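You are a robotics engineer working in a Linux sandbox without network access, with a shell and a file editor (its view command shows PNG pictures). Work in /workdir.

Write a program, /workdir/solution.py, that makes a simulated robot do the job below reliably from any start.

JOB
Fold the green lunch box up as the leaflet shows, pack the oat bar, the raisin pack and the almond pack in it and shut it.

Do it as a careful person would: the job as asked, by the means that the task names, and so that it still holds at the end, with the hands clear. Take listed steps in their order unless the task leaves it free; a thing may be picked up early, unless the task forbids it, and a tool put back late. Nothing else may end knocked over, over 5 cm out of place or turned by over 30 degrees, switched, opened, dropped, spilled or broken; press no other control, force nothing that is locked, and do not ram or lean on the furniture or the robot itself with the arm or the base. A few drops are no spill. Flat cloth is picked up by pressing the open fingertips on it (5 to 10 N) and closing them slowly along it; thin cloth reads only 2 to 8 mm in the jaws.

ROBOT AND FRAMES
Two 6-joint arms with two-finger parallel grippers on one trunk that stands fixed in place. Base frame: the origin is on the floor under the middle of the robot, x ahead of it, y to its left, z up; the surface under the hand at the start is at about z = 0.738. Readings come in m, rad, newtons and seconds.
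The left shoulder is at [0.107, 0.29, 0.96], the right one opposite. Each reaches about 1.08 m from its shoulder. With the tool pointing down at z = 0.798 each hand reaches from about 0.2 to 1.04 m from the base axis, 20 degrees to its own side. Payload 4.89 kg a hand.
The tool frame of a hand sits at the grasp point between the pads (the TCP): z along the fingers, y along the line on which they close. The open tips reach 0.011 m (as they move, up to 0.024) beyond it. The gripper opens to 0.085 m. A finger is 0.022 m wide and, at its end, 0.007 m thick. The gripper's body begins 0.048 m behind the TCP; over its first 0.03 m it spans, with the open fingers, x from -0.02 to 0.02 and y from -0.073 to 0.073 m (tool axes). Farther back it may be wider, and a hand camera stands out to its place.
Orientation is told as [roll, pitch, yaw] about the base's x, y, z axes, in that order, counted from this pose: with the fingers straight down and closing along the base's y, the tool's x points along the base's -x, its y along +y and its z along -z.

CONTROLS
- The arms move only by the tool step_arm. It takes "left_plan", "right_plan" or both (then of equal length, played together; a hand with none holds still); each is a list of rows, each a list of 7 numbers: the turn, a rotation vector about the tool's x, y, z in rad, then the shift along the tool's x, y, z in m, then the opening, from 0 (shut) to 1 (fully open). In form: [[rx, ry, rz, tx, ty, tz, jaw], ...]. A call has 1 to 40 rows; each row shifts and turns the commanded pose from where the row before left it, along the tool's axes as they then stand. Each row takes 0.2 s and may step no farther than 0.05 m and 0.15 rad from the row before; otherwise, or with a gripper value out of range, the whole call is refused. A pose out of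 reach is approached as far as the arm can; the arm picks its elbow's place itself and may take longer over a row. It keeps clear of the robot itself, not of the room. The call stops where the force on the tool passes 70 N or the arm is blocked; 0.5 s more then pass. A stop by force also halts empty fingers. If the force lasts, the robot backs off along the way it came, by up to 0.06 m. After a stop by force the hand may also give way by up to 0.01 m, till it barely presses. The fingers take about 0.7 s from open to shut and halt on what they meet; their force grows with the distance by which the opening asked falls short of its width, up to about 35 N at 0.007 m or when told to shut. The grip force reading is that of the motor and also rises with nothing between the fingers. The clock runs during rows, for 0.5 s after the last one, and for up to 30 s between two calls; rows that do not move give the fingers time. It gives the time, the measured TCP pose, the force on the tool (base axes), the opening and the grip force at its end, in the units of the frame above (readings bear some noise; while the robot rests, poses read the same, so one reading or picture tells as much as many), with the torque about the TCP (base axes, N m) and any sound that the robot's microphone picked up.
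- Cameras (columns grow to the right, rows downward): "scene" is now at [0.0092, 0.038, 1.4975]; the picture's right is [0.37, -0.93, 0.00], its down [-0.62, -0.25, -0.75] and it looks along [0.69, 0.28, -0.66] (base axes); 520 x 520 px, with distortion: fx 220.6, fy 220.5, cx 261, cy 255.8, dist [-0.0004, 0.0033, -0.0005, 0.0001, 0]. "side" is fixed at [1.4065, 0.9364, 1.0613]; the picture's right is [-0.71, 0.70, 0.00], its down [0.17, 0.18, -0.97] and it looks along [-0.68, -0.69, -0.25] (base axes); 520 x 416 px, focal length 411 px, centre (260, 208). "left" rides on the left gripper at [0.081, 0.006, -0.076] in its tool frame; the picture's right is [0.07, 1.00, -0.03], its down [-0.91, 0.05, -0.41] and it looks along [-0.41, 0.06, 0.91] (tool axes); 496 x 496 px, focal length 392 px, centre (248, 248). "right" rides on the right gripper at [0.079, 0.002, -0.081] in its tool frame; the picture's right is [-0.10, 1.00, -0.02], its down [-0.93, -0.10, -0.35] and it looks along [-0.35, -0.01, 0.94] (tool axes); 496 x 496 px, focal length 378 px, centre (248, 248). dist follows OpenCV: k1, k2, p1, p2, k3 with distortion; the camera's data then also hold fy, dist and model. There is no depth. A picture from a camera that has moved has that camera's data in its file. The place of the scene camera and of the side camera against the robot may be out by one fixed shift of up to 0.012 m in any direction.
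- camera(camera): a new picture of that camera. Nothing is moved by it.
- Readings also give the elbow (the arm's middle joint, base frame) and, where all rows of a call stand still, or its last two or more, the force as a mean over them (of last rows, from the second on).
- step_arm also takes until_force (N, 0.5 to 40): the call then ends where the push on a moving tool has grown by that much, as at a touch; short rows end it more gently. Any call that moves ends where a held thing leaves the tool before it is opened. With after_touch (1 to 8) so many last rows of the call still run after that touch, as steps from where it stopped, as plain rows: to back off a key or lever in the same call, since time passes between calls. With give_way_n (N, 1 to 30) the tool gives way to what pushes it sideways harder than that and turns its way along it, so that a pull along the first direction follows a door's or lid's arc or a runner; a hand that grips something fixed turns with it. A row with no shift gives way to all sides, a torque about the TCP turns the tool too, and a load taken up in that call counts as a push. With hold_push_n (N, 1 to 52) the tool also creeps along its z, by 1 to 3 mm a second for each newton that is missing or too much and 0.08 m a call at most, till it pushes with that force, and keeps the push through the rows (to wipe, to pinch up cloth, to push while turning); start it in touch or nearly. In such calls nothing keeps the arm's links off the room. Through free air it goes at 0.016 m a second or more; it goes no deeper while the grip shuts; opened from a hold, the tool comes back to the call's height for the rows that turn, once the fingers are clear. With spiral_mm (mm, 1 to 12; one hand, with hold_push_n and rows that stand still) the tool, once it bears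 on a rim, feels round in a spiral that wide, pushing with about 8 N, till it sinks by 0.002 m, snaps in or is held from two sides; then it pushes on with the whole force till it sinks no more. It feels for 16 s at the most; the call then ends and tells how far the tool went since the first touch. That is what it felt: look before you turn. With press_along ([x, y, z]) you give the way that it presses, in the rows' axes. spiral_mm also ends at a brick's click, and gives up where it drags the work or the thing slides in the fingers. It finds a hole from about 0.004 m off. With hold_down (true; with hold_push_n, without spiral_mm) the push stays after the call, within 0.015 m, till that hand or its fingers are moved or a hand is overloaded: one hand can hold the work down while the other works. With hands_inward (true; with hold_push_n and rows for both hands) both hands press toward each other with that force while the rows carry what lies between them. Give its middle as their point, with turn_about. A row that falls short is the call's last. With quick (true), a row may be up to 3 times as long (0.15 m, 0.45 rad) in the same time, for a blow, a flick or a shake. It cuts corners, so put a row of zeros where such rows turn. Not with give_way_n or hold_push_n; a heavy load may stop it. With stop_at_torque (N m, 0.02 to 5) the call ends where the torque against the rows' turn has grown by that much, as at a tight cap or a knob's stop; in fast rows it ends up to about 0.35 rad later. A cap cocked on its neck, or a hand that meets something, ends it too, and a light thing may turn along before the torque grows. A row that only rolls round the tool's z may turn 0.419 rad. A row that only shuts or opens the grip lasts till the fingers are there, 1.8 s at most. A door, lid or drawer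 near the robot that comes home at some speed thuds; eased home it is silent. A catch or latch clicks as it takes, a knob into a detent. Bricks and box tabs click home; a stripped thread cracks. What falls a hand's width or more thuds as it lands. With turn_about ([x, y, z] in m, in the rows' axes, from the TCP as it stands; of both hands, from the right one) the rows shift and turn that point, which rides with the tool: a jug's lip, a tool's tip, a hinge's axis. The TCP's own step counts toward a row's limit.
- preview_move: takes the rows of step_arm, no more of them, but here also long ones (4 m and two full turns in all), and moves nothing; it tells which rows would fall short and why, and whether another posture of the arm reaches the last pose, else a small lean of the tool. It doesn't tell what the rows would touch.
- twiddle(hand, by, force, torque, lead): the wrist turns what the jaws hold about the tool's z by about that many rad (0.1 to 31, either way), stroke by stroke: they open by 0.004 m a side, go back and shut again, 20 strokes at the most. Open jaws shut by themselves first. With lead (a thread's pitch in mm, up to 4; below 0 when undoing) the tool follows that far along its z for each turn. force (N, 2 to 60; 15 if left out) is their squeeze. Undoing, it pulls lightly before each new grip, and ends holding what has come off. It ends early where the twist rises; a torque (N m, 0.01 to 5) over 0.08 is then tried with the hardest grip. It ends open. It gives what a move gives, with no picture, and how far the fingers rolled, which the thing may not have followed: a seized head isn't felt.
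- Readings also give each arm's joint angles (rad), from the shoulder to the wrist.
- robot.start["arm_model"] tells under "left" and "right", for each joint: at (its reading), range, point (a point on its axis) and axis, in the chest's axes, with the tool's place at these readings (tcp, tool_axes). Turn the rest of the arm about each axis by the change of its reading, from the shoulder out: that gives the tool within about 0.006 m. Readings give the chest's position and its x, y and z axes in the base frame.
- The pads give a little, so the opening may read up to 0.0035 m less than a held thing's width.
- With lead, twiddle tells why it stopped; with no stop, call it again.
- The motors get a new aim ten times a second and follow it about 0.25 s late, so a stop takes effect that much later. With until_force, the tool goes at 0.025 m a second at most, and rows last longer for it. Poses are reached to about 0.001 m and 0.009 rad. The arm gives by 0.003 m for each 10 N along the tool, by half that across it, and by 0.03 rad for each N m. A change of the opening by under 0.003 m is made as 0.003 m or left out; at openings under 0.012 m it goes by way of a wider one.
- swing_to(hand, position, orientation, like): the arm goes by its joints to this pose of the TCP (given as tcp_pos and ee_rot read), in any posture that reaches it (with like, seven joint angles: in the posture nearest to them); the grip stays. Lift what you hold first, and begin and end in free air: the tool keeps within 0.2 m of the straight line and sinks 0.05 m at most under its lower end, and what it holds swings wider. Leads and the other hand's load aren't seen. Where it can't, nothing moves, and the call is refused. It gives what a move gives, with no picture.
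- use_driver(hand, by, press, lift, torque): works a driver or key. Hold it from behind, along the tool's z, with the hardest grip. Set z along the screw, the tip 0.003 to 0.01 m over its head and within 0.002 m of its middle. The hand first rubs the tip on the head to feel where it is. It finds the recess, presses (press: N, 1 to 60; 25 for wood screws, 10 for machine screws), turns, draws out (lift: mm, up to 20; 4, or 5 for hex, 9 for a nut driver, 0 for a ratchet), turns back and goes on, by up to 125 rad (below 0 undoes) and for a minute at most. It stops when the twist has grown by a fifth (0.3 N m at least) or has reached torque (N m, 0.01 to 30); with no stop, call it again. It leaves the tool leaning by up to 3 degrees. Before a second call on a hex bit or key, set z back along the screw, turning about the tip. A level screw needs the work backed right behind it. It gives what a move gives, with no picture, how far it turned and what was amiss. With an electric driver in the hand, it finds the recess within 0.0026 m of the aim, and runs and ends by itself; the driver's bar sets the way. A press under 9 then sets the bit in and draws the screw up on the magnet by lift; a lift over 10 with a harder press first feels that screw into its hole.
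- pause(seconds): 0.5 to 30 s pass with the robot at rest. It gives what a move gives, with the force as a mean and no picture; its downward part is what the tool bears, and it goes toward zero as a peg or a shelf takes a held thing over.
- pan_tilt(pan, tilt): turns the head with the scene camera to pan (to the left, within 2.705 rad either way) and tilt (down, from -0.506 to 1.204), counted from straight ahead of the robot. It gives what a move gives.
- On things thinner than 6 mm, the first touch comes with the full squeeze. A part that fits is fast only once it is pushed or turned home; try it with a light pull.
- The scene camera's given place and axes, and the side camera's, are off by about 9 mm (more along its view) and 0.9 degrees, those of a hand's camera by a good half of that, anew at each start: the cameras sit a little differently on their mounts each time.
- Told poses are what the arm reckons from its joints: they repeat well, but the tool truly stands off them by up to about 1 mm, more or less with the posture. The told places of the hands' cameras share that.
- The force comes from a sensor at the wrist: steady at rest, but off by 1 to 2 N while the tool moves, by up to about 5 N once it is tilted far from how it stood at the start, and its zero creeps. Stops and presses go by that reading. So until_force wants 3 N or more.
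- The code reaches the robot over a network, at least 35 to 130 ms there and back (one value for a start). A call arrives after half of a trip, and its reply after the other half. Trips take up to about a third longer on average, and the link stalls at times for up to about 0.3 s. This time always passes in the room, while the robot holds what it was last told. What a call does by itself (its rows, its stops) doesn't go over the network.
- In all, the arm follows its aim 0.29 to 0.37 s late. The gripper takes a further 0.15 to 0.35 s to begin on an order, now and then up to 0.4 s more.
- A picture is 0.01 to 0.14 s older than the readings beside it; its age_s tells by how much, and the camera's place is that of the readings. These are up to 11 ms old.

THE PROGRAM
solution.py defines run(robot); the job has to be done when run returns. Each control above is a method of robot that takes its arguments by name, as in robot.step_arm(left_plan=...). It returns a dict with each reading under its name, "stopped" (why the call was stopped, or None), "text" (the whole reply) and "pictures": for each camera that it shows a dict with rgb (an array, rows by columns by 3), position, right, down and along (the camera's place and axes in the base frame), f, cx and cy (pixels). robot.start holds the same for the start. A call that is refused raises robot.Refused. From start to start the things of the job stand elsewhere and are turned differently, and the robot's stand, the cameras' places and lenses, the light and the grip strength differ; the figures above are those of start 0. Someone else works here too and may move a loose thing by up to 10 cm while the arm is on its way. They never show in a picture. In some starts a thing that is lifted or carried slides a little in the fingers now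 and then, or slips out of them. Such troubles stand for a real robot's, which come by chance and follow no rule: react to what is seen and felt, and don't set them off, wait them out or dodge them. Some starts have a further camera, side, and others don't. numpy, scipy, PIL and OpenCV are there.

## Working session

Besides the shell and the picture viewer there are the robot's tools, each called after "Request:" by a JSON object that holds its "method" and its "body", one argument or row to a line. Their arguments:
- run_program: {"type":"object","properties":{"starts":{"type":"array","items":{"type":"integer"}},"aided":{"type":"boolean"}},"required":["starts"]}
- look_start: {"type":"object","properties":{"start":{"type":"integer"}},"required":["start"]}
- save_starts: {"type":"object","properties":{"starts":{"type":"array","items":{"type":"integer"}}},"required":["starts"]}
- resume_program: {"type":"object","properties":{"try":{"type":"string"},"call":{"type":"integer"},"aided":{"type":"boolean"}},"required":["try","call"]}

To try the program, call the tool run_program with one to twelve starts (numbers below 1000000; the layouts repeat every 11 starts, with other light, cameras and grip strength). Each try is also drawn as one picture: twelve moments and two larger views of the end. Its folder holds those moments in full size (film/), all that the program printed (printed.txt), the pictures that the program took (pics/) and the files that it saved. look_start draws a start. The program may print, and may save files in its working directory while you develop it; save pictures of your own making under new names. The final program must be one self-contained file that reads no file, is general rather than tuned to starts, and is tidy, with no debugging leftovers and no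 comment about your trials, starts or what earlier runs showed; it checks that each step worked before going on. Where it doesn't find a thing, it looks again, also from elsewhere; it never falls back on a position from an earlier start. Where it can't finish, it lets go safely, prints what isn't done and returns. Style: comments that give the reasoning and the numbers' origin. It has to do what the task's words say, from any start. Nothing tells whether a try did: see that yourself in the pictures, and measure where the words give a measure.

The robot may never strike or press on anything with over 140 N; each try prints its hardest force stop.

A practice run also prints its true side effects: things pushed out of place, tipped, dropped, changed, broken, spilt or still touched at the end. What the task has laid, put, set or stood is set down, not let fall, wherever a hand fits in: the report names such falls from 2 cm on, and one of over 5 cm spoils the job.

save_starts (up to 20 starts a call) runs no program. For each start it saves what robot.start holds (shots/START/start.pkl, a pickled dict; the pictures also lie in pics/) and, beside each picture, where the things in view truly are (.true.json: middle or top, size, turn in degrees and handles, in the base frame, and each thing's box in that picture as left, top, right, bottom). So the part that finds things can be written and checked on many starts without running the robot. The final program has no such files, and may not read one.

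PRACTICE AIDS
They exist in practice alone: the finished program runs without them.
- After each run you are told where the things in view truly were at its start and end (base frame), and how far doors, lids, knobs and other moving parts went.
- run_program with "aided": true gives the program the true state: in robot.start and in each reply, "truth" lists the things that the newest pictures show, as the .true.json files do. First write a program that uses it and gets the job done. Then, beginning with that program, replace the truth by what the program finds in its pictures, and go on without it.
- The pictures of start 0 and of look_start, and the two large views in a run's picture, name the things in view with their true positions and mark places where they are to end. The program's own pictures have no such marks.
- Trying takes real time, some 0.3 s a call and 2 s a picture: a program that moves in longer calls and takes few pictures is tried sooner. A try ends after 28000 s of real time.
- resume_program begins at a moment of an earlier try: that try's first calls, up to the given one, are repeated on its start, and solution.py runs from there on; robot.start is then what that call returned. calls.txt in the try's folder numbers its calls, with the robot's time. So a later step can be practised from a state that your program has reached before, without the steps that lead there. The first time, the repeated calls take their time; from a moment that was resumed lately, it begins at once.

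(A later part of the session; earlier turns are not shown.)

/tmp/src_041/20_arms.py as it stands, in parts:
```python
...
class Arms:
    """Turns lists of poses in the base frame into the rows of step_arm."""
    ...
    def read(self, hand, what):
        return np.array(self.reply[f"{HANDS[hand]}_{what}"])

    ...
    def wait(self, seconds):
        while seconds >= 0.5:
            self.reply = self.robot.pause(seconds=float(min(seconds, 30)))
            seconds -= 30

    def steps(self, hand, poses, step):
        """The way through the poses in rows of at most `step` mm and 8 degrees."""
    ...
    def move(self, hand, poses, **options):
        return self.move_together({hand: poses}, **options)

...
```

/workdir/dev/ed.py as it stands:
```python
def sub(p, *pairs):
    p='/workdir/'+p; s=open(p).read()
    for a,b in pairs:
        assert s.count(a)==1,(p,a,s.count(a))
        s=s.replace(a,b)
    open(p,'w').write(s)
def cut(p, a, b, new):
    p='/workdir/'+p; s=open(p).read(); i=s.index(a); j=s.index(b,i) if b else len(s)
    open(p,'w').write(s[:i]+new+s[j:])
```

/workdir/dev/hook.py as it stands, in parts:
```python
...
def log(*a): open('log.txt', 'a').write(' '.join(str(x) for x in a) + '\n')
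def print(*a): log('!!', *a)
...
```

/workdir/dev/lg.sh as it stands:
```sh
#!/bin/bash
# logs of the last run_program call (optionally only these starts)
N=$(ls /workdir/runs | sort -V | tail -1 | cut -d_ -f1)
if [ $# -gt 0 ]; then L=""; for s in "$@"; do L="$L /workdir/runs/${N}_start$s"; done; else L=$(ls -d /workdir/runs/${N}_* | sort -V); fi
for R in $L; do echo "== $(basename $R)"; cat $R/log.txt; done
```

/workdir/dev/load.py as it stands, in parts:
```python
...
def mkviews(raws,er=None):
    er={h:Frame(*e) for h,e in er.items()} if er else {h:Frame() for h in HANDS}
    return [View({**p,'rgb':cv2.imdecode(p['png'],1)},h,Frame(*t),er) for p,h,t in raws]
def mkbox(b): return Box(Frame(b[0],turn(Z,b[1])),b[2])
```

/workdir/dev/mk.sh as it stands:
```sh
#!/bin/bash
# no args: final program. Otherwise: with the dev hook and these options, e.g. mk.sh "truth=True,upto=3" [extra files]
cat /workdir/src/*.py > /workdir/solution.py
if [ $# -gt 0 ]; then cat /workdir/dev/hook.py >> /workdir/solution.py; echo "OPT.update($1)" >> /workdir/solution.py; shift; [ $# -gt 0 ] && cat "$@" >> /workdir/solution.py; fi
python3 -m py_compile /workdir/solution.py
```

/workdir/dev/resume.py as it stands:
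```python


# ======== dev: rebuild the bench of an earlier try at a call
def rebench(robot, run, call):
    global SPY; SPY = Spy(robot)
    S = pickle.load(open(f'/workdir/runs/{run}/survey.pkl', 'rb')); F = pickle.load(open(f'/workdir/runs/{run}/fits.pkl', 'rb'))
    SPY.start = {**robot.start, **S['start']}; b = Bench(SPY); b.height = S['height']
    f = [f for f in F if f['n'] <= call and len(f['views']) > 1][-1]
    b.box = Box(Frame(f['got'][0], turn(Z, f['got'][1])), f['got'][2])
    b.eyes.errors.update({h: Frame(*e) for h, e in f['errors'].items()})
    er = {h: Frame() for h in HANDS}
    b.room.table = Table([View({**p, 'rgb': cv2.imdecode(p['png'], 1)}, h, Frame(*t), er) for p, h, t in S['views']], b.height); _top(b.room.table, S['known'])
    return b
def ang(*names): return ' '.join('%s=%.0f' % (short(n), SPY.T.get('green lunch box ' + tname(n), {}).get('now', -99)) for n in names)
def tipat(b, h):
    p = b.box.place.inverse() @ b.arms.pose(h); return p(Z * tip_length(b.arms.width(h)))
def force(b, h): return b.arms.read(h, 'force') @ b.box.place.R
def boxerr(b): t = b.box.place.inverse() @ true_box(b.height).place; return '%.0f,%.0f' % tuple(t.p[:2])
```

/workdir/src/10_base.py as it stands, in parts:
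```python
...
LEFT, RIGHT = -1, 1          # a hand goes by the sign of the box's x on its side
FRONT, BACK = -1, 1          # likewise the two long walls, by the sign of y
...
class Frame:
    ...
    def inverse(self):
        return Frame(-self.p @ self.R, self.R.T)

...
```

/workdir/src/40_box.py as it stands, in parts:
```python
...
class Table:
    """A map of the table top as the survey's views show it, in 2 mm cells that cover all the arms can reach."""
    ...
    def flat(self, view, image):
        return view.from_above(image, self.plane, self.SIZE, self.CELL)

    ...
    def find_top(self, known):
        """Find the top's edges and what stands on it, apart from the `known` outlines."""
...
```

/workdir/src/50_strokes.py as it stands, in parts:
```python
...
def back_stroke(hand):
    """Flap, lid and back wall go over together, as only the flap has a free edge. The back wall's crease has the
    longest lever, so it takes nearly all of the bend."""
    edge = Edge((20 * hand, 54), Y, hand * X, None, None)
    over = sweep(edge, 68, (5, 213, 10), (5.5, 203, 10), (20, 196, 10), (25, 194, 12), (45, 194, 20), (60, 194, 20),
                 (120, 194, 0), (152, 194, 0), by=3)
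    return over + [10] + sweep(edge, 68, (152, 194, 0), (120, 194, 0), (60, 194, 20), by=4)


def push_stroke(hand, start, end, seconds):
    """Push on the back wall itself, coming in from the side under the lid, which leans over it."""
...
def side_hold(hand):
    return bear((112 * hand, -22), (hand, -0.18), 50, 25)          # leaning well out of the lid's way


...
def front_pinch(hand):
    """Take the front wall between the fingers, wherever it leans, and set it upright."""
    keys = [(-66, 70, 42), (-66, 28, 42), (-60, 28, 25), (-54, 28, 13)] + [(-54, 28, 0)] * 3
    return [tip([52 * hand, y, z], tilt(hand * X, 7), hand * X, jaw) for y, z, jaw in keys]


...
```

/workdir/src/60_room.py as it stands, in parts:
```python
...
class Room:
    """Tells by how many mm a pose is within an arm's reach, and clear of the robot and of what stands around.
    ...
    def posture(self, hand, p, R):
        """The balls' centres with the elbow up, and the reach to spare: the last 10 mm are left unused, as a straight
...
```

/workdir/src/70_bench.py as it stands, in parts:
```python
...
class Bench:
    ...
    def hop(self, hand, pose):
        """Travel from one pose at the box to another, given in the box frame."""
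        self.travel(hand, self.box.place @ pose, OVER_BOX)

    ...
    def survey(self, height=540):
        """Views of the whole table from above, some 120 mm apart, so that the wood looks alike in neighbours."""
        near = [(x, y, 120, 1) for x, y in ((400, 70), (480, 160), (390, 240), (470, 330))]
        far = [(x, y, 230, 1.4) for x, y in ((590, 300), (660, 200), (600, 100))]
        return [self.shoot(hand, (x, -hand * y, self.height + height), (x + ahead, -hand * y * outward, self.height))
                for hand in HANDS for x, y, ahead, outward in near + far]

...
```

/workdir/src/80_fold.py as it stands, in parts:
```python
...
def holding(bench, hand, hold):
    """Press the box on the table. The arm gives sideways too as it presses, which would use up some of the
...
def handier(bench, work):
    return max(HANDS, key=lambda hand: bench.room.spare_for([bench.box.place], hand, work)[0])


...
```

```bash
cd /workdir && cat src/40_box.py; cat dev/test_plan.py dev/load.py
```

```text
# ---------------------------------------------------------------- finding the box

def panel_faces(name):
    """A flat panel's faces as (corners, normal, green): its two printed sides and the brown edges that are cut."""
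    top, bottom = corners(name), corners(name, 0)
    creases = [panel for other, panel in PANELS.items() if panel.parent and name in (other, panel.parent)]
    faces = []
    for i in range(len(top)):
        ends = top[[i - 1, i]]
        if not any(np.allclose(ends @ panel.out, panel.crease) for panel in creases):
            normal = unit(np.cross(ends[1] - ends[0], Z))
            faces.append((np.vstack([ends, bottom[[i, i - 1]]]), normal * np.sign(normal @ (top[i] - top.mean(0))), 0))
    return faces + [(top, Z, 1), (bottom, -Z, 1)]


FACES = {name: panel_faces(name) for name in PANELS}
# The lid's outside bears two white peaks, and a title that is half white.
FACES["lid"] += [(np.array([(x, y, 0) for x, y in outline]), -Z, green) for outline, green in
                 [([(-32, 163), (-10, 125), (3, 145), (12, 136), (31, 163)], 0),
                  ([(-59, 173), (57, 173), (57, 186), (-59, 186)], 0.4)]]


class Box:
    """Where the box stands and how far each panel is folded."""

    def __init__(self, place, angles=None):
        self.place, self.angles = place, dict(angles or dict.fromkeys(PANELS, 0.0))

    def frames(self):
        return {name: self.place @ frame for name, frame in folded(self.angles).items()}


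def shrink(image, level):
    return blur(cv2.resize(image, None, fx=1 / level, fy=1 / level, interpolation=cv2.INTER_AREA), 1)


def silhouette(view, frames, level):
    """The green that a view should show, `level` times smaller than its picture. Far and low panels are painted
    first, so that the near and high ones cover them."""
    camera = view.camera
    lens = view.K * [[4 / level], [4 / level], [1]] + np.outer([1, 1, 0], Z) * (2 / level - 0.5)
    canvas = np.zeros([4 * round(size / level) for size in view.green.shape], np.uint8)
    middles = {name: frame(corners(name).mean(0)) for name, frame in frames.items()}
    for name in sorted(frames, key=lambda name: middles[name][2] - np.linalg.norm(middles[name] - camera.p)):
        seen_from = frames[name].inverse() @ camera
        to_picture = seen_from.R @ lens.T
        for points, normal, green in FACES[name]:
            if (seen_from.p - points[0]) @ normal > 0:
                rays = (points - seen_from.p) @ to_picture
                paint(canvas, rays[:, :2] / np.maximum(rays[:, 2:], 1), 255 * green)
    return blur(cv2.resize(canvas, None, fx=0.25, fy=0.25, interpolation=cv2.INTER_AREA) / np.float32(255), 1)


def greenness(view, frames):
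    """1 on the card and 0 on the table, by the colours that these two have in this very picture."""
    expected = cv2.resize(silhouette(view, frames, 4), view.green.shape[::-1])
    on_card = (expected > 0.9) & (view.free > 0)
    around = (expected < 0.1) & (blur(expected, 20) > 0.03) & (view.free > 0)
    if on_card.sum() < 500:
        raise Setback("the box is out of view")
    card, table = np.percentile(view.green[on_card], 60), np.percentile(view.green[around], 40)
    return np.clip((view.green - (card + table) / 2) * 2 / max(card - table, 0.1) + 0.5, 0, 1).astype(np.float32)


def fit_box(views, box, loose=(), expected=None, calibrate=False):
    """Move and fold the model till its outline matches the views. `loose` panels may have moved a little; those in
    `expected` should have these angles now, but may stand at any. With `calibrate`, the cameras' seats on the
    hands are fitted too. Gives the box and how well it matches (1 at best)."""
    expected, errors = expected or {}, views[0].errors
    loose = [name for name in PANELS if name in loose or name in expected]
    before, start = (np.r_[box.place.p[:2], box.place.yaw, [angles[name] for name in loose], [0] * 12 * calibrate]
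                     for angles in (box.angles, {**box.angles, **expected}))
    spread = np.r_[30, 30, 10, [12] * len(loose), ([5] * 3 + [0.5] * 3) * 2 * calibrate]      # how far each may be off
    probe = np.r_[1, 1, 0.3, [0.7] * len(loose), ([1] * 3 + [0.15] * 3) * 2 * calibrate]      # about a pixel's worth
    green = [greenness(view, box.frames()) for view in views]
    seen = {level: np.concatenate([shrink(image, level).ravel() for image in green]) for level in (8, 4, 2)}
    free = {level: np.concatenate([shrink(view.free, level).ravel() > 0.9 for view in views]) for level in seen}

    def model(v):
        for hand, error in zip(HANDS, v[3 + len(loose):].reshape(-1, 6)):
            errors[hand] = Frame(error[:3], turn(error[3:], 1))
        return Box(Frame([*v[:2], box.place.p[2]], turn(Z, v[2])), {**box.angles, **dict(zip(loose, v[3:]))})

    def drawn(v, level):
        frames = model(v).frames()
        return np.concatenate([silhouette(view, frames, level).ravel() for view in views])

    def misfit(v, level):
        rest = (drawn(v, level) - seen[level])[free[level]]
        return level * rest @ rest + np.sum(((v - start) / spread) ** 2)

    # First try each number alone over its whole range: the box may have been moved, or a fold may have failed.
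    v = min(start, before, key=lambda trial: misfit(trial, 8)).copy()
    ranges = [(i, start[i] + spread[i] * np.arange(-4, 4.1, 0.4)) for i in range(3)]
    ranges += [(i, np.arange(-30, 121, 6) if name in expected else start[i] + np.arange(-24, 25, 6))
               for i, name in enumerate(loose, 3)]
    for i, values in ranges[:3] + ranges * 2:
        v = min([v] + [np.r_[v[:i], value, v[i + 1:]] for value in values], key=lambda trial: misfit(trial, 8))
    # Then Gauss-Newton steps from coarse to fine, which heed large misfits (other green things) less.
    for level in np.repeat([8, 4, 2], 4):
        image = drawn(v, level)
        rim = free[level] & (image > 0.005) & (image < 0.995)
        rest = (seen[level] - image)[rim]
        slopes = np.array([(drawn(v + step, level) - drawn(v - step, level))[rim] / (2 * step.sum())
                           for step in np.diag(probe * level / 3)])
        weighted = slopes * level / (1 + (rest / 0.3) ** 2)
        v += np.linalg.solve(weighted @ slopes.T + np.diag(spread ** -2.0), weighted @ rest - (v - start) / spread ** 2)
    image = drawn(v, 8)
    near = free[8] & (image > 0.005)
    return model(v), 1 - np.abs(image - seen[8])[near].sum() / image[near].sum()


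# ---------------------------------------------------------------- the table

def solid(mask, width, how=cv2.MORPH_OPEN):
    """A mask without its parts that are narrower than so many cells, or without its border."""
    return cv2.morphologyEx(np.uint8(mask), how, cv2.getStructuringElement(cv2.MORPH_ELLIPSE, (width, width))) > 0


class Table:
    """A map of the table top as the survey's views show it, in 2 mm cells that cover all the arms can reach."""
    CELL, CORNER, SIZE = 2, (150, -860), (560, 860)

    def __init__(self, views, height):
        self.views, self.plane = views, Frame([*self.CORNER, height])
        self.seen = [self.flat(view, view.free) > 0.99 for view in views]
        self.to_edge = self.to_obstacle = None

    def flat(self, view, image):
        return view.from_above(image, self.plane, self.SIZE, self.CELL)

    def cells(self, points):
        return (np.asarray(points)[..., :2] - self.CORNER) / self.CELL

    def at(self, layer, points):
        column, row = np.moveaxis(np.clip(self.cells(points), 0, np.subtract(self.SIZE, 1)).astype(int), -1, 0)
        return layer[row, column]

    def distances(self, outlines):
        """For each cell, how far it is from the nearest of these polygons."""
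        mask = np.ones(self.SIZE[::-1], np.uint8)
        for outline in outlines:
            paint(mask, self.cells(outline), 0)
        return self.depth(mask)

    def depth(self, mask):
        return self.CELL * cv2.distanceTransform(mask.astype(np.uint8), cv2.DIST_L2, 5).clip(0, 999)

    def find_blank(self):
        """The place and turn at which the blank's shape is greenest against a 25 mm border round it."""
        green = sum(self.flat(view, view.green) * seen for view, seen in zip(self.views, self.seen))
        green = shrink((green / np.maximum(sum(self.seen), 1)).clip(-0.2, 0.5).astype(np.float32), 4)
        cell, best = 4 * self.CELL, (0.2, None)          # card and wood differ by 0.35 or more in any light
        for yaw in range(0, 360, 4):
            shape = np.zeros((81, 81), np.float32)
            for name in PANELS:
                paint(shape, Frame(R=turn(Z, yaw))(corners(name))[:, :2] / cell + 40)
            border = cv2.dilate(shape, np.ones((7, 7))) - shape
            _, peak, _, spot = cv2.minMaxLoc(cv2.filter2D(green, -1, shape / shape.sum() - border / border.sum()))
            if peak > best[0]:
                best = peak, self.plane @ Frame([*(cell * np.add(spot, 0.4)), 0], turn(Z, yaw))
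        if not best[1]:
            return None
        nearest = sorted(self.views, key=lambda view: np.linalg.norm(view.pixels(best[1]([0, 60, 0])) - view.K[:2, 2]))
        return fit_box(nearest[:3], Box(best[1]))[0]

    def compare_views(self):
        """Laid onto the top's plane, two views show the same grain only on the top itself. Gives the cells where
        some pair of views agrees, where all pairs differ in brightness by over 6 %, and where any pair looked."""
        greys = [self.flat(view, view.log.mean(2)) for view in self.views]
        grains = [blur(grey, 0.8) - blur(grey, 3) for grey in greys]
        grains = [seen * grain / np.sqrt(blur(grain * grain, 3) + 1e-5) for grain, seen in zip(grains, self.seen)]
        power = [blur(grain * grain, 7) for grain in grains]
        agree, alike, judged = np.zeros((3, *self.SIZE[::-1]), bool)
        for i, view in enumerate(self.views):
            for j in range(max(0, i - 2), i):
                if self.views[j].hand == view.hand:          # one camera's errors are the same in both views
                    both = self.seen[i] & self.seen[j]
                    # What is left of the camera's errors shifts the views against each other by a cell or two.
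                    product = max((grains[i] * np.roll(grains[j], np.subtract(shift, 2), (0, 1)) for shift in np.ndindex(5, 5)),
                                  key=np.sum)
                    same = both & (blur(product, 7) > 0.55 * np.sqrt(power[i] * power[j] + 0.01))
                    exposure = (greys[i] - greys[j])[same].sum() / (same.sum() + 1)
                    alike |= both & (blur(np.abs(blur(both * (greys[i] - greys[j] - exposure), 2)), 5) < 0.06)
                    agree |= same
                    judged |= both
        return agree, judged & ~alike, judged

    def rectangle(self, top, wood):
        """The rectangle round the cells of the top. Its sides run with the wood's grain and across it."""
        slopes = [np.gradient(blur(self.flat(view, view.log[..., 1]), 1)) for view in self.views]
        across = np.angle(sum(np.sum((dx + 1j * dy)[solid(seen, 15, cv2.MORPH_ERODE) & wood] ** 2)
                              for (dy, dx), seen in zip(slopes, self.seen))) / 2
        rows, columns = np.indices(top.shape)
        inside = np.any(self.seen, 0)
        for angle in (across, across + np.pi / 2):
            along = columns * np.cos(angle) + rows * np.sin(angle)
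            inside &= (along > np.percentile(along[top], 0.1)) & (along < np.percentile(along[top], 99.9))
        return inside

    def find_top(self, known):
        """Find the top's edges and what stands on it, apart from the `known` outlines."""
        agree, differ, judged = self.compare_views()
        to_known = self.distances(known)
        _, parts, sizes, _ = cv2.connectedComponentsWithStats(solid(agree | (to_known < 8), 17).astype(np.uint8))
        top = parts == 1 + np.argmax(sizes[1:, cv2.CC_STAT_AREA])
        self.to_edge = self.depth(self.rectangle(top, solid(top & (to_known > 15), 15, cv2.MORPH_ERODE)))

        # Deep shade and glare hide the grain too. So a patch without it counts as a thing only if it differs from
        # view to view or is partly pale; what is pale and joins it, as the foot of a stand, belongs to it.
        open_top = (self.to_edge > 30) & (to_known > 15)
        pale = solid(open_top & (self.warmth(top & open_top) < -0.15), 11)
        parts = cv2.connectedComponents(np.uint8(pale | solid(open_top & judged & ~top, 25)))[1]
        self.to_obstacle = self.depth(~np.isin(parts, parts[(parts > 0) & solid((pale | differ) & ~top & (to_known > 30), 15)]))

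    def warmth(self, wood):
        """Red over blue against that of equally bright wood, at its highest in any view. Paper, glass and painted
        things fall short of the wood by 0.2 or more."""
        best = np.full(wood.shape, -1.0)
        for view, seen in zip(self.views, self.seen):
            red, green, blue = cv2.split(blur(self.flat(view, view.log), 1.5))
            if np.count_nonzero(seen & wood) > 5000:
                samples = np.c_[green[seen & wood], (red - blue)[seen & wood]]
                light, warm = np.transpose([np.percentile(part, 60, axis=0)
                                            for part in np.array_split(samples[np.argsort(samples[:, 0])], 4)])
                best[seen] = np.maximum(best, red - blue - np.interp(green, light, np.maximum.accumulate(warm)))[seen]
        return best


exec(open('/workdir/dev/load.py').read()); T=[]
for f in sys.argv[1:]:
    D=pickle.load(open(f+'/survey.pkl','rb')); V=mkviews(D['views']); tb=Table(V,D['height']); box=mkbox(D['box']); t=time.time()
    tb.find_top(D['known']); room=Room(D['start']); room.table=tb
    try: rt,sp=choose_route(room,box.place); g=rt[-1]; print(len(rt),int(sp),end=" ")
    except Setback as e: print(e); g=box.place
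    print(f.split('_')[-1],g.p[:2],round(g.yaw),'%.0fs'%(time.time()-t),margins(room,g))
    col=(sum(tb.flat(v,np.exp(v.log))*m[...,None] for v,m in zip(V,tb.seen))/np.maximum(sum(tb.seen),1)[...,None]).clip(0,255).astype('uint8')[...,::-1].copy()
    for m,c in((tb.to_edge>0,(255,255,0)),(tb.to_obstacle==0,(0,0,255)),(tb.distances(footprint(g))<3,(0,255,255))): cv2.drawContours(col,cv2.findContours(np.uint8(m),1,1)[0],-1,c,2)
    T.append(cv2.putText(cv2.resize(col.transpose(1,0,2)[::-1,::-1][:,40:-80],None,fx=.5,fy=.5,interpolation=cv2.INTER_AREA),f.split('_')[-1],(3,14),0,.5,(0,255,255)))
while len(T)%4:T.append(T[0]*0)
cv2.imwrite('/tmp/o.png',np.vstack([np.hstack(T[i:i+4]) for i in range(0,len(T),4)]))
import sys,glob,time,pickle
for f in sorted(glob.glob('/workdir/src/*.py')): exec(open(f).read())
np.set_printoptions(precision=1,suppress=True,linewidth=200)
h_=open('/workdir/dev/hook.py').read(); exec(h_[h_.index('def tname'):h_.index('class Spy')])
def mkviews(raws,er=None):
    er={h:Frame(*e) for h,e in er.items()} if er else {h:Frame() for h in HANDS}
    return [View({**p,'rgb':cv2.imdecode(p['png'],1)},h,Frame(*t),er) for p,h,t in raws]
def mkbox(b): return Box(Frame(b[0],turn(Z,b[1])),b[2])
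```

```bash
cd /workdir && time python3 dev/test_plan.py runs/044_start{2,3,4,5,6,7,8,9} | cut -c1-60
```

```text
3 32 start2 [ 540. -192.] -70 11s ear:57,37 side:57,57 roll:
3 15 start3 [ 516. -216.] -70 5s ear:49,15 side:58,58 roll:2
2 21 start4 [540.  60.] -120 6s ear:58,58 side:58,58 roll:58
3 33 start5 [564. -36.] -105 9s ear:58,58 side:58,58 roll:58
2 36 start6 [552.   0.] -110 11s ear:58,58 side:58,58 roll:5
2 29 start7 [564. -36.] -105 9s ear:58,58 side:58,58 roll:58
2 24 start8 [528. 108.] -110 7s ear:26,53 side:58,58 roll:58
2 35 start9 [564. -72.] -105 13s ear:58,35 side:58,58 roll:5
real	1m14.327s
user	1m14.744s
sys	0m0.:00s
```

View /tmp/o.png

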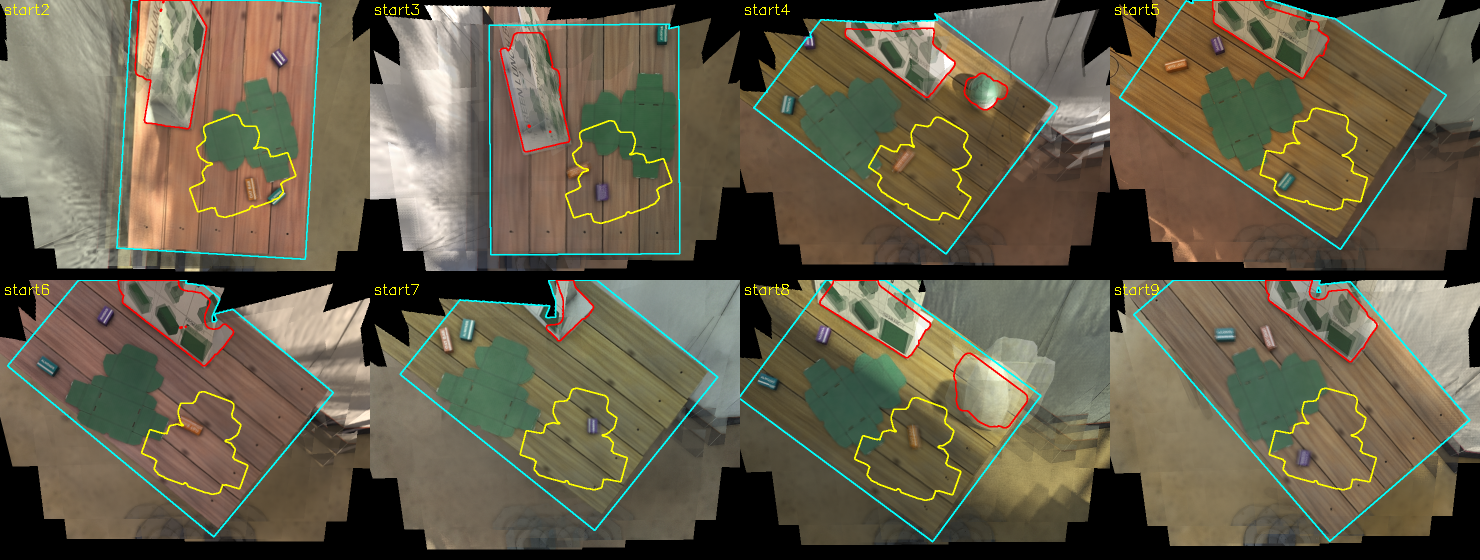

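```bash
cd /workdir && cat > /tmp/t1.py <<'EOF'
exec(open('/workdir/dev/load.py').read()); T=[]; S={}
_r=Table.rectangle
def r(s,top,wood): s.top_=top; s.wood_=wood; return _r(s,top,wood)
Table.rectangle=r
for f in sys.argv[1:]:
    D=pickle.load(open(f+'/survey.pkl','rb')); V=mkviews(D['views']); tb=Table(V,D['height'])
    tb.find_top(D['known'])
    col=(sum(tb.flat(v,np.exp(v.log))*m[...,None] for v,m in zip(V,tb.seen))/np.maximum(sum(tb.seen),1)[...,None]).clip(0,255).astype('uint8')[...,::-1].copy()
    for m,c in((tb.to_edge>0,(255,255,0)),(tb.top_,(0,255,255)),(tb.to_obstacle==0,(0,0,255))): cv2.drawContours(col,cv2.findContours(np.uint8(m),1,1)[0],-1,c,1)
    T.append(cv2.putText(cv2.resize(col.transpose(1,0,2)[::-1,::-1][:,40:-80],None,fx=.55,fy=.55,interpolation=cv2.INTER_AREA),f.split('_')[-1],(3,14),0,.5,(0,255,255)))
while len(T)%4:T.append(T[0]*0)
cv2.imwrite('/tmp/o.png',np.vstack([np.hstack(T[i:i+4]) for i in range(0,len(T),4)]))
EOF
python3 /tmp/t1.py runs/044_start{2,3,4,5,6,7,8,9}; ls -d runs/*/survey.pkl | tr '\n' ' '
```

```text
runs/034_start1/survey.pkl runs/034_start14/survey.pkl runs/034_start26/survey.pkl runs/034_start8/survey.pkl runs/034_start9/survey.pkl runs/037_start1/survey.pkl runs/038_start1/survey.pkl runs/039_start0/survey.pkl runs/039_start2/survey.pkl runs/039_start3/survey.pkl runs/039_start8/survey.pkl runs/041_start0/survey.pkl runs/041_start2/survey.pkl runs/041_start3/survey.pkl runs/041_start8/survey.pkl runs/044_start2/survey.pkl runs/044_start3/survey.pkl runs/044_start4/survey.pkl runs/044_start5/survey.pkl runs/044_start6/survey.pkl runs/044_start7/survey.pkl runs/044_start8/survey.pkl runs/044_start9/survey.pkl 
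```

View /tmp/o.png

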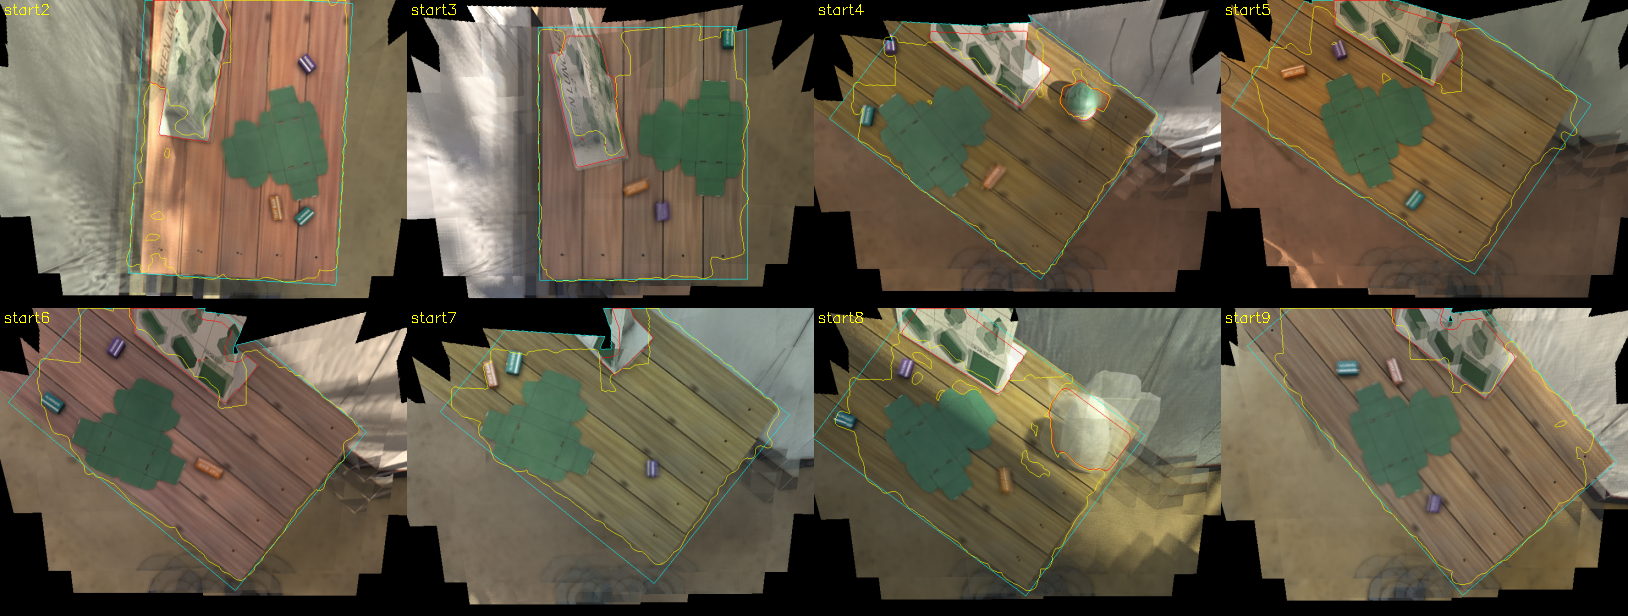

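```bash
cd /workdir && for s in 2 3 4 6 7 8 9; do echo "== $s"; grep -E 'tf=|bw=|fw=' runs/044_start$s/log.txt | sed -E 's/ [lr][bf]e=0\/-?[0-9]+//g; s/ fit4 q....//; s/ err [^ ]+//' | head -7 | tr '\n' ';' | cut -c1-330; echo; done
```

```text
== 2
169 mv -0,0,0 tf=5/6;190 mv -1,1,0 tf=24/26;212 mv 0,0,-0 bw=70/72 l=4/1;233 mv 1,-1,-1 bw=85/86;254 mv -1,-1,0 fw=23/24;275 mv -1,1,1 fw=84/84;295 mv 1,1,-0 bw=68/71 lfe=91/90 lbe=87/87;

== 3
162 mv -1,0,0 tf=20/21;184 mv -0,-0,-0 bw=62/62 l=16/16;205 mv 1,-1,-1 bw=86/88;214 mv 2,97,-1 fw=4/0;224 mv -18,91,12 fw=2/0 l=26/18;234 mv -44,84,29 fw=-1/0 l=16/18 tf=36/23;

== 4
141 mv 0,-0,-0 tf=5/6;162 mv -0,-0,-0 tf=24/26;184 mv 0,0,0 bw=69/69 l=6/6;205 mv -0,-1,-1 bw=86/88;226 mv 1,-0,-0 fw=23/24;247 mv 1,2,-2 fw=84/84;267 mv 1,1,-0 bw=68/70 lfe=91/90 lbe=89/88;

== 6
131 mv 0,-0,0 tf=-1/0;152 mv -0,-0,0 tf=3/4;173 mv 0,-0,0 tf=23/26;195 mv -0,-0,-0 bw=69/70 l=5/4;216 mv 0,-1,-0 bw=84/87;237 mv 1,-1,-0 fw=23/24;258 mv 0,-1,-0 fw=87/87;

== 7
129 mv -0,0,0 tf=21/22;151 mv 0,-0,-0 bw=60/59 l=20/20;172 mv 0,-1,-0 bw=88/90;181 mv -4,40,6 fw=0/0;191 mv -4,28,7 fw=-0/0;201 mv -6,31,10 fw=0/0;211 mv -4,26,9 fw=0/0;

== 8
152 mv 1,-0,0 tf=22/24;174 mv -0,-0,0 bw=65/65 l=12/12;195 mv -0,-1,1 bw=86/89;211 mv 8,79,4 fw=3/-0 bw=71/86 l=33/12 tf=54/59;228 mv 11,76,-21 fw=-0/-0 bw=83/87 l=18/13;245 mv 3,72,-22 fw=-0/0;262 mv 1,3,-0 fw=-0/0;

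== 9
132 mv -0,-0,-0 tf=22/24;154 mv 0,-0,-0 bw=64/65 l=13/12;175 mv 0,-1,-0 bw=86/89;184 mv 1,1,-0 fw=-1/0 tf=59/59;205 mv 1,-1,-0 fw=22/24;226 mv 1,0,-1 fw=84/84;246 mv 1,0,0 bw=67/70 lfe=91/89 lbe=89/88;
```

```bash
cd /workdir; cat >> dev/resume.py <<'EOF'
def trace(b, hand, stroke, names, every=4, travel=True):
    if travel: b.hop(hand, stroke[0])
    i = 0
    for moving, part in groupby(stroke, lambda item: isinstance(item, Frame)):
        part = list(part)
        if not moving: b.arms.wait(sum(part)); log('w', force(b, hand), ang(*names)); continue
        k = 0
        while k < len(part):
            n = every(i) if callable(every) else every
            b.arms.move(hand, [b.box.place @ p for p in part[k:k + n]]); i += len(part[k:k + n]); k += n
            log(i, tipat(b, hand).round(), force(b, hand), ang(*names), boxerr(b))
EOF
cat > /tmp/x.py <<'EOF'
def run(robot):
    b = rebench(robot, '044_start7', 129); hand = handier(b, back_work)
    with holding(b, -hand, side_hold(-hand)): trace(b, hand, back_stroke(hand), [('wall', BACK), 'lid', 'flap'], lambda i: 3 if i < 21 else 9)
EOF
dev/mk.sh "truth=False" dev/resume.py /tmp/x.py
```

```text
(no output)
```

Request:
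{"method": "resume_program", "body": {
  "try": "044_start7",
  "call": 129,
  "aided": true
}}

```text
start 7: the program ran to its end; ended at 366 s after 29 calls; force stops 0; side effects: none; picture: runs/048_start7/film.png
truly, at the start (base frame, m): green lunch box middle [0.779, 0.307, 0.749], turned -112.0 degrees; oat bar middle [1.02, 0.472, 0.756], turned 14.0 degrees; green lunch box inside top [0.783, 0.306, 0.75], turned -112.0 degrees; raisin pack middle [0.679, -0.116, 0.754], turned -180.0 degrees; almond pack middle [1.061, 0.389, 0.755], turned -12.0 degrees; green lunch box right inner wall middle [0.712, 0.141, 0.749], turned to -0.0 degrees (shut 90.0, open 0.0); green lunch box front wall middle [0.704, 0.338, 0.748], turned to -0.0 degrees (shut 90.0, open 0.0); green lunch box right wall top middle [0.723, 0.169, 0.749], turned to -0.0 degrees (shut 90.0, open 0.0); green lunch box right front ear middle [0.663, 0.234, 0.748], turned to 0.0 degrees (shut 90.0, open 0.0); green lunch box left front ear middle [0.747, 0.44, 0.748], turned to 0.0 degrees (shut 90.0, open 0.0); green lunch box right outer wall middle [0.735, 0.197, 0.749], turned to 0.0 degrees (shut 90.0, open 0.0); green lunch box right back ear middle [0.812, 0.174, 0.749], turned to -0.0 degrees (shut 90.0, open 0.0); green lunch box left outer wall middle [0.824, 0.417, 0.749], turned to 0.0 degrees (shut 90.0, open 0.0)
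truly, at the end (base frame, m): green lunch box middle [0.563, -0.029, 0.748], turned -103.0 degrees; oat bar middle [1.02, 0.472, 0.756], turned 14.0 degrees; green lunch box inside top [0.567, -0.03, 0.75], turned -103.0 degrees; raisin pack middle [0.646, -0.288, 0.754], turned 165.0 degrees; almond pack middle [1.061, 0.389, 0.755], turned -12.0 degrees; green lunch box left inner wall middle [0.604, 0.146, 0.749], turned to -0.0 degrees (shut 90.0, open 0.0); green lunch box left wall top middle [0.597, 0.116, 0.749], turned to 0.3 degrees (shut 90.0, open 0.0); green lunch box left outer wall middle [0.59, 0.086, 0.749], turned to 0.0 degrees (shut 90.0, open 0.0); green lunch box left front ear middle [0.51, 0.097, 0.749], turned to 0.3 degrees (shut 90.0, open 0.0); green lunch box left back ear middle [0.654, 0.064, 0.771], turned to 0.1 degrees (shut 90.0, open 0.0); green lunch box left lid wing middle [0.675, 0.047, 0.848], turned to 0.3 degrees (shut 90.0, open 0.0); green lunch box tuck flap middle [0.657, -0.051, 0.922], turned to 22.2 degrees (shut 90.0, open 0.0); green lunch box front wall middle [0.484, -0.011, 0.749], turned to 0.1 degrees (shut 90.0, open 0.0); green lunch box back wall middle [0.629, -0.045, 0.772], turned to 59.1 degrees (shut 90.0, open 0.0); green lunch box lid middle [0.652, -0.05, 0.847], turned to 20.0 degrees (shut 90.0, open 0.0); green lunch box right lid wing middle [0.63, -0.147, 0.848], turned to 0.1 degrees (shut 90.0, open 0.0)
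truly, parts that move: green lunch box right inner wall turns from 90 (shut) to 0 (open) degrees: -0 at the start, -0 to -0 on the way, -0 at the end; green lunch box front wall turns from 90 (shut) to 0 (open) degrees: -0 at the start, -0 to 0.1 on the way, 0.1 at the end; green lunch box right wall top turns from 90 (shut) to 0 (open) degrees: -0 at the start, -0 to -0 on the way, -0 at the end; green lunch box right front ear turns from 90 (shut) to 0 (open) degrees: 0 at the start, 0 to 0 on the way, 0 at the end; green lunch box left front ear turns from 90 (shut) to 0 (open) degrees: 0 at the start, 0 to 0.3 on the way, 0.3 at the end; green lunch box right outer wall turns from 90 (shut) to 0 (open) degrees: 0 at the start, 0 to 0.1 on the way, 0.1 at the end; green lunch box right back ear turns from 90 (shut) to 0 (open) degrees: -0 at the start, -0 to 0.1 on the way, 0.1 at the end; green lunch box left outer wall turns from 90 (shut) to 0 (open) degrees: 0 at the start, 0 to 0.2 on the way, 0 at the end
```

```bash
cd /workdir && dev/lg.sh
```

```text
== 048_start7
3 [ 19. 227.  14.] [ 1.  -0.3  0. ] bw=-0 l=0 tf=22 0,0
6 [ 20. 220.  25.] [ 0.6  2.7 -0.4] bw=-0 l=2 tf=30 0,0
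9 [ 20. 210.  54.] [ 1.7  3.  -0.1] bw=4 l=6 tf=38 0,0
12 [ 20. 197.  78.] [1.1 3.2 0. ] bw=7 l=10 tf=44 0,0
15 [ 20. 182. 107.] [ 0.9  2.3 -0.5] bw=13 l=14 tf=44 0,0
18 [ 20. 164. 132.] [1.3 1.2 0. ] bw=17 l=21 tf=41 0,0
21 [ 20. 142. 153.] [ 0.7  1.8 -1. ] bw=22 l=28 tf=38 0,0
30 [ 20.  61. 188.] [1.1 0.7 1. ] bw=46 l=35 tf=33 0,0
39 [ 20. -25. 181.] [-0.8  0.5  1.3] bw=70 l=39 tf=30 0,0
48 [ 20. -99. 139.] [1.4 0.4 0.7] bw=96 l=40 tf=30 0,0
55 [  20. -139.   88.] [-0.2 -1.1  1.5] bw=116 l=41 tf=30 0,0
w [ 0.  -0.5  1. ] bw=116 l=41 tf=30
64 [ 20. -70. 160.] [ 0.7 -0.1 -0.6] bw=95 l=29 tf=25 0,0
73 [ 20.  42. 190.] [ 0.7 -0.4 -0.1] bw=67 l=22 tf=23 0,0
79 [ 19. 117. 170.] [ 1.3 -0.9  0. ] bw=59 l=20 tf=22 0,0
```

```bash
cd /workdir && python3 - <<'EOF'
exec(open('/workdir/dev/ed.py').read())
sub('src/50_strokes.py',("(5.5, 203, 10), (20, 196, 10), (25, 194, 12), (45, 194, 20), (60, 194, 20),","(5.5, 204, 10), (20, 202, 10), (25, 201, 12), (45, 201, 20), (60, 200, 20),"))
EOF
sed -i 's/3 if i < 21 else 9/4 if i < 20 else 18/' /tmp/x.py; dev/mk.sh "truth=False" dev/resume.py /tmp/x.py
```

```text
(no output)
```

Request:
{"method": "resume_program", "body": {
  "try": "044_start7",
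  "call": 129,
  "aided": true
}}

```text
start 7: the program ran to its end; ended at 361 s after 24 calls; force stops 0; side effects: none; picture: runs/049_start7/film.png
truly, at the start (base frame, m): green lunch box middle [0.779, 0.307, 0.749], turned -112.0 degrees; oat bar middle [1.02, 0.472, 0.756], turned 14.0 degrees; green lunch box inside top [0.783, 0.306, 0.75], turned -112.0 degrees; raisin pack middle [0.679, -0.116, 0.754], turned -180.0 degrees; almond pack middle [1.061, 0.389, 0.755], turned -12.0 degrees; green lunch box right inner wall middle [0.712, 0.141, 0.749], turned to -0.0 degrees (shut 90.0, open 0.0); green lunch box front wall middle [0.704, 0.338, 0.748], turned to -0.0 degrees (shut 90.0, open 0.0); green lunch box right wall top middle [0.723, 0.169, 0.749], turned to -0.0 degrees (shut 90.0, open 0.0); green lunch box right front ear middle [0.663, 0.234, 0.748], turned to 0.0 degrees (shut 90.0, open 0.0); green lunch box left front ear middle [0.747, 0.44, 0.748], turned to 0.0 degrees (shut 90.0, open 0.0); green lunch box right outer wall middle [0.735, 0.197, 0.749], turned to 0.0 degrees (shut 90.0, open 0.0); green lunch box right back ear middle [0.812, 0.174, 0.749], turned to -0.0 degrees (shut 90.0, open 0.0); green lunch box left outer wall middle [0.824, 0.417, 0.749], turned to 0.0 degrees (shut 90.0, open 0.0)
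truly, at the end (base frame, m): green lunch box middle [0.563, -0.029, 0.748], turned -103.0 degrees; oat bar middle [1.02, 0.472, 0.756], turned 14.0 degrees; green lunch box inside top [0.567, -0.03, 0.75], turned -103.0 degrees; raisin pack middle [0.646, -0.288, 0.754], turned 165.0 degrees; almond pack middle [1.061, 0.389, 0.755], turned -12.0 degrees; green lunch box left inner wall middle [0.604, 0.146, 0.749], turned to -0.0 degrees (shut 90.0, open 0.0); green lunch box left wall top middle [0.597, 0.116, 0.749], turned to 0.3 degrees (shut 90.0, open 0.0); green lunch box left outer wall middle [0.59, 0.086, 0.748], turned to -0.0 degrees (shut 90.0, open 0.0); green lunch box left front ear middle [0.51, 0.097, 0.749], turned to 0.4 degrees (shut 90.0, open 0.0); green lunch box left back ear middle [0.649, 0.065, 0.773], turned to -1.3 degrees (shut 90.0, open 0.0); green lunch box left lid wing middle [0.668, 0.048, 0.852], turned to 0.3 degrees (shut 90.0, open 0.0); green lunch box tuck flap middle [0.656, -0.051, 0.925], turned to 22.4 degrees (shut 90.0, open 0.0); green lunch box front wall middle [0.484, -0.011, 0.749], turned to 0.1 degrees (shut 90.0, open 0.0); green lunch box back wall middle [0.624, -0.043, 0.775], turned to 71.5 degrees (shut 90.0, open 0.0); green lunch box lid middle [0.646, -0.048, 0.851], turned to 3.4 degrees (shut 90.0, open 0.0); green lunch box right lid wing middle [0.623, -0.145, 0.852], turned to 0.1 degrees (shut 90.0, open 0.0)
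truly, parts that move: green lunch box right inner wall turns from 90 (shut) to 0 (open) degrees: -0 at the start, -0 to -0 on the way, -0 at the end; green lunch box front wall turns from 90 (shut) to 0 (open) degrees: -0 at the start, -0 to 0.1 on the way, 0.1 at the end; green lunch box right wall top turns from 90 (shut) to 0 (open) degrees: -0 at the start, -0 to -0 on the way, -0 at the end; green lunch box right front ear turns from 90 (shut) to 0 (open) degrees: 0 at the start, 0 to 0 on the way, 0 at the end; green lunch box left front ear turns from 90 (shut) to 0 (open) degrees: 0 at the start, 0 to 0.4 on the way, 0.4 at the end; green lunch box right outer wall turns from 90 (shut) to 0 (open) degrees: 0 at the start, 0 to 0.1 on the way, 0.1 at the end; green lunch box right back ear turns from 90 (shut) to 0 (open) degrees: -0 at the start, -0 to 0.1 on the way, 0.1 at the end; green lunch box left outer wall turns from 90 (shut) to 0 (open) degrees: 0 at the start, 0 to 0.2 on the way, -0 at the end
```

```bash
cd /workdir && dev/lg.sh
```

```text
== 049_start7
4 [ 19. 224.  16.] [1.1 3.3 0. ] bw=-0 l=0 tf=23 0,0
8 [ 19. 213.  55.] [ 1.4  2.4 -0.8] bw=5 l=6 tf=30 0,0
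12 [ 20. 197.  91.] [ 1.3  1.5 -0.8] bw=11 l=11 tf=34 0,0
16 [ 19. 174. 128.] [ 0.3  0.5 -1.2] bw=21 l=14 tf=34 0,0
20 [ 20. 146. 158.] [ 1.4  1.2 -0.2] bw=32 l=15 tf=35 0,0
38 [ 20. -26. 183.] [-0.5  0.6  1.4] bw=91 l=12 tf=33 0,0
54 [  20. -140.   89.] [0.7 1.1 0.6] bw=137 l=15 tf=28 0,0
w [0.9 0.2 0.4] bw=137 l=15 tf=28
72 [ 20.  41. 190.] [-0.4 -0.7 -1.1] bw=80 l=4 tf=23 0,0
78 [ 20. 116. 171.] [ 0.3 -1.2 -0.5] bw=72 l=3 tf=22 0,0
```

```bash
cd /workdir; tail -12 runs/044_start2/log.txt | cut -c1-260; sed -n '393,406p' runs/044_start2/calls.txt | tr '\n' ';'; echo; tail -14 runs/044_start4/log.txt | cut -c1-200
```

```text
!! roll the right side in: the arm stopped: out of reach
429 fit4 q0.96 mv -0,-0,-0 err -1,1,-1 row=35/37 rwt=12/8 riw=13/15
   >> 436 ['right hand out of reach, approached as far as the arm can: row 9 (row 9: the arm would meet the other arm; sho']
   >> 437 ['right hand out of reach, approached as far as the arm can: row 1 (row 1: the arm would meet the other arm; sho']
!! roll the right side in: the arm stopped: out of reach
446 fit4 q0.96 mv -1,-1,-0 err -0,1,-1 row=34/37 rwt=14/8 riw=13/14
   >> 453 ['right hand out of reach, approached as far as the arm can: row 9 (row 9: the arm would meet the other arm; sho']
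   >> 454 ['right hand out of reach, approached as far as the arm can: row 1 (row 1: the arm would meet the other arm; sho']
!! roll the right side in: the arm stopped: out of reach
463 fit4 q0.96 mv -1,-1,-0 err -0,1,0 row=34/37 rwt=14/8 riw=12/14
!! Giving up, as could not roll the right side in. Not done: roll the inner walls in, fold the lid's wings and flap, pack the snacks, shut the lid.
end 465 calls 1176.4 s; real 1243 cpu 104
393 1021.6 s step_arm;394 1021.7 s camera;395 1021.8 s camera;396 1029.0 s step_arm;397 1029.0 s camera;398 1031.7 s step_arm;399 1034.8 s step_arm;400 1034.8 s camera;401 1038.1 s step_arm;402 1040.5 s step_arm;403 1042.3 s step_arm;404 1045.9 s step_arm;405 1048.4 s step_arm;406 1051.9 s step_arm;
247 fit4 q0.96 mv 1,2,-2 err 1,1,-1 fw=84/84 lbe=0/-12 rbe=0/-12
249 fit1 q0.98 mv 4,1,0 err 5,2,-1 
267 fit4 q0.96 mv 1,1,-0 err 0,0,0 bw=68/70 lfe=91/90 lbe=89/88 rbe=0/-12
287 fit4 q0.96 mv -1,2,-0 err 1,1,-0 rfe=90/90 rbe=87/87
308 fit4 q0.96 mv 1,0,-0 err 1,0,-0 lwt=5/15 liw=15/5
327 fit4 q0.96 mv 1,-0,0 err 1,1,0 low=35/36
348 fit4 q0.96 mv 0,-0,-0 err 1,1,-0 rwt=3/6 riw=21/16
367 fit4 q0.96 mv 0,0,0 err 1,1,0 row=36/38
392 fit4 q0.95 mv -0,1,-0 err 1,1,-0 bw=86/86 rfe=99/90 row=51/50 rwt=72/51 riw=93/51
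417 fit4 q0.95 mv -1,1,-0 err 1,2,-0 row=30/30 rwt=89/52 riw=73/51
442 fit4 q0.95 mv -1,1,-0 err 0,1,-0 row=26/28 rwt=55/52 riw=50/51
467 fit4 q0.95 mv -0,1,-0 err 1,0,-1 row=27/28 rwt=51/52 riw=54/51
!! Giving up, as could not roll the right side in. Not done: roll the inner walls in, fold the lid's wings and flap, pack the snacks, shut the lid.
end 469 calls 1289.1 s; real 1430 cpu 92
```

```bash
cd /workdir && cat > /tmp/t2.py <<'EOF'
exec(open('/workdir/dev/load.py').read())
D=pickle.load(open('runs/044_start2/survey.pkl','rb')); F=pickle.load(open('runs/044_start2/fits.pkl','rb'))
f=[f for f in F if f['n']<=396][-1]; pl=mkbox(f['got']).place; print(pl.p,pl.yaw)
room=Room(D['start'])
L=pl@front_pinch(LEFT)[-1]; bl=room.posture(LEFT,L.p,L.R)[0]
A=Arms.__new__(Arms); st=push_stroke(RIGHT,55,96,0); A.aim={RIGHT:pl@st[0]}
for i,p in enumerate(A.steps(RIGHT,[pl@q for q in st if isinstance(q,Frame)],30)[:22]):
    br=room.posture(RIGHT,p.p,p.R)[0]; g=np.linalg.norm(br[:,None]-bl[None],axis=-1)-Room.RADII[:,None]-Room.RADII
    k=np.unravel_index(g.argmin(),g.shape)
    if i%2==0: print(i+1,(pl.inverse()@p).p,int(g.min()),int(k[0]),int(k[1]))
print(pl.inverse()(bl).round())
EOF
python3 /tmp/t2.py
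```

```text
[ 530.7 -195.8  733. ] -65.18495648278227
1 [210.   40.  160.1] 154 5 4
3 [201.7  63.6 130.1] 184 5 4
5 [193.4  87.3 100.2] 143 12 4
7 [185.1 110.9  70.2] 54 12 4
9 [153.  122.7  52.2] 1 12 4
11 [ 97.  122.7  46.2] -5 12 4
13 [ 41.  122.7  40.2] -9 12 4
15 [ 41.1 104.8  43.6] 20 12 4
17 [41.5 98.2 49.8] 46 12 4
19 [41.9 90.6 54.9] 72 12 4
21 [42.2 82.2 58.8] 80 1 1
[[ -54.  -54.   42.]
 [ -60.  -54.   97.]
 [-144.  -54.  122.]
 [ -73.  -54.  201.]
 [ -84.  -54.  292.]
 [-177.  -90.  281.]
 [-225.   35.  281.]
 [-293.   10.  347.]
 [-360.  -16.  413.]
 [-427.  -42.  480.]
 [-495.  -68.  546.]
 [-466. -143.  546.]
 [-439. -212.  546.]
 [-499. -213.  482.]
 [-551. -233.  418.]
 [-604. -254.  355.]
 [-656. -274.  291.]
 [-708. -294.  227.]]
```

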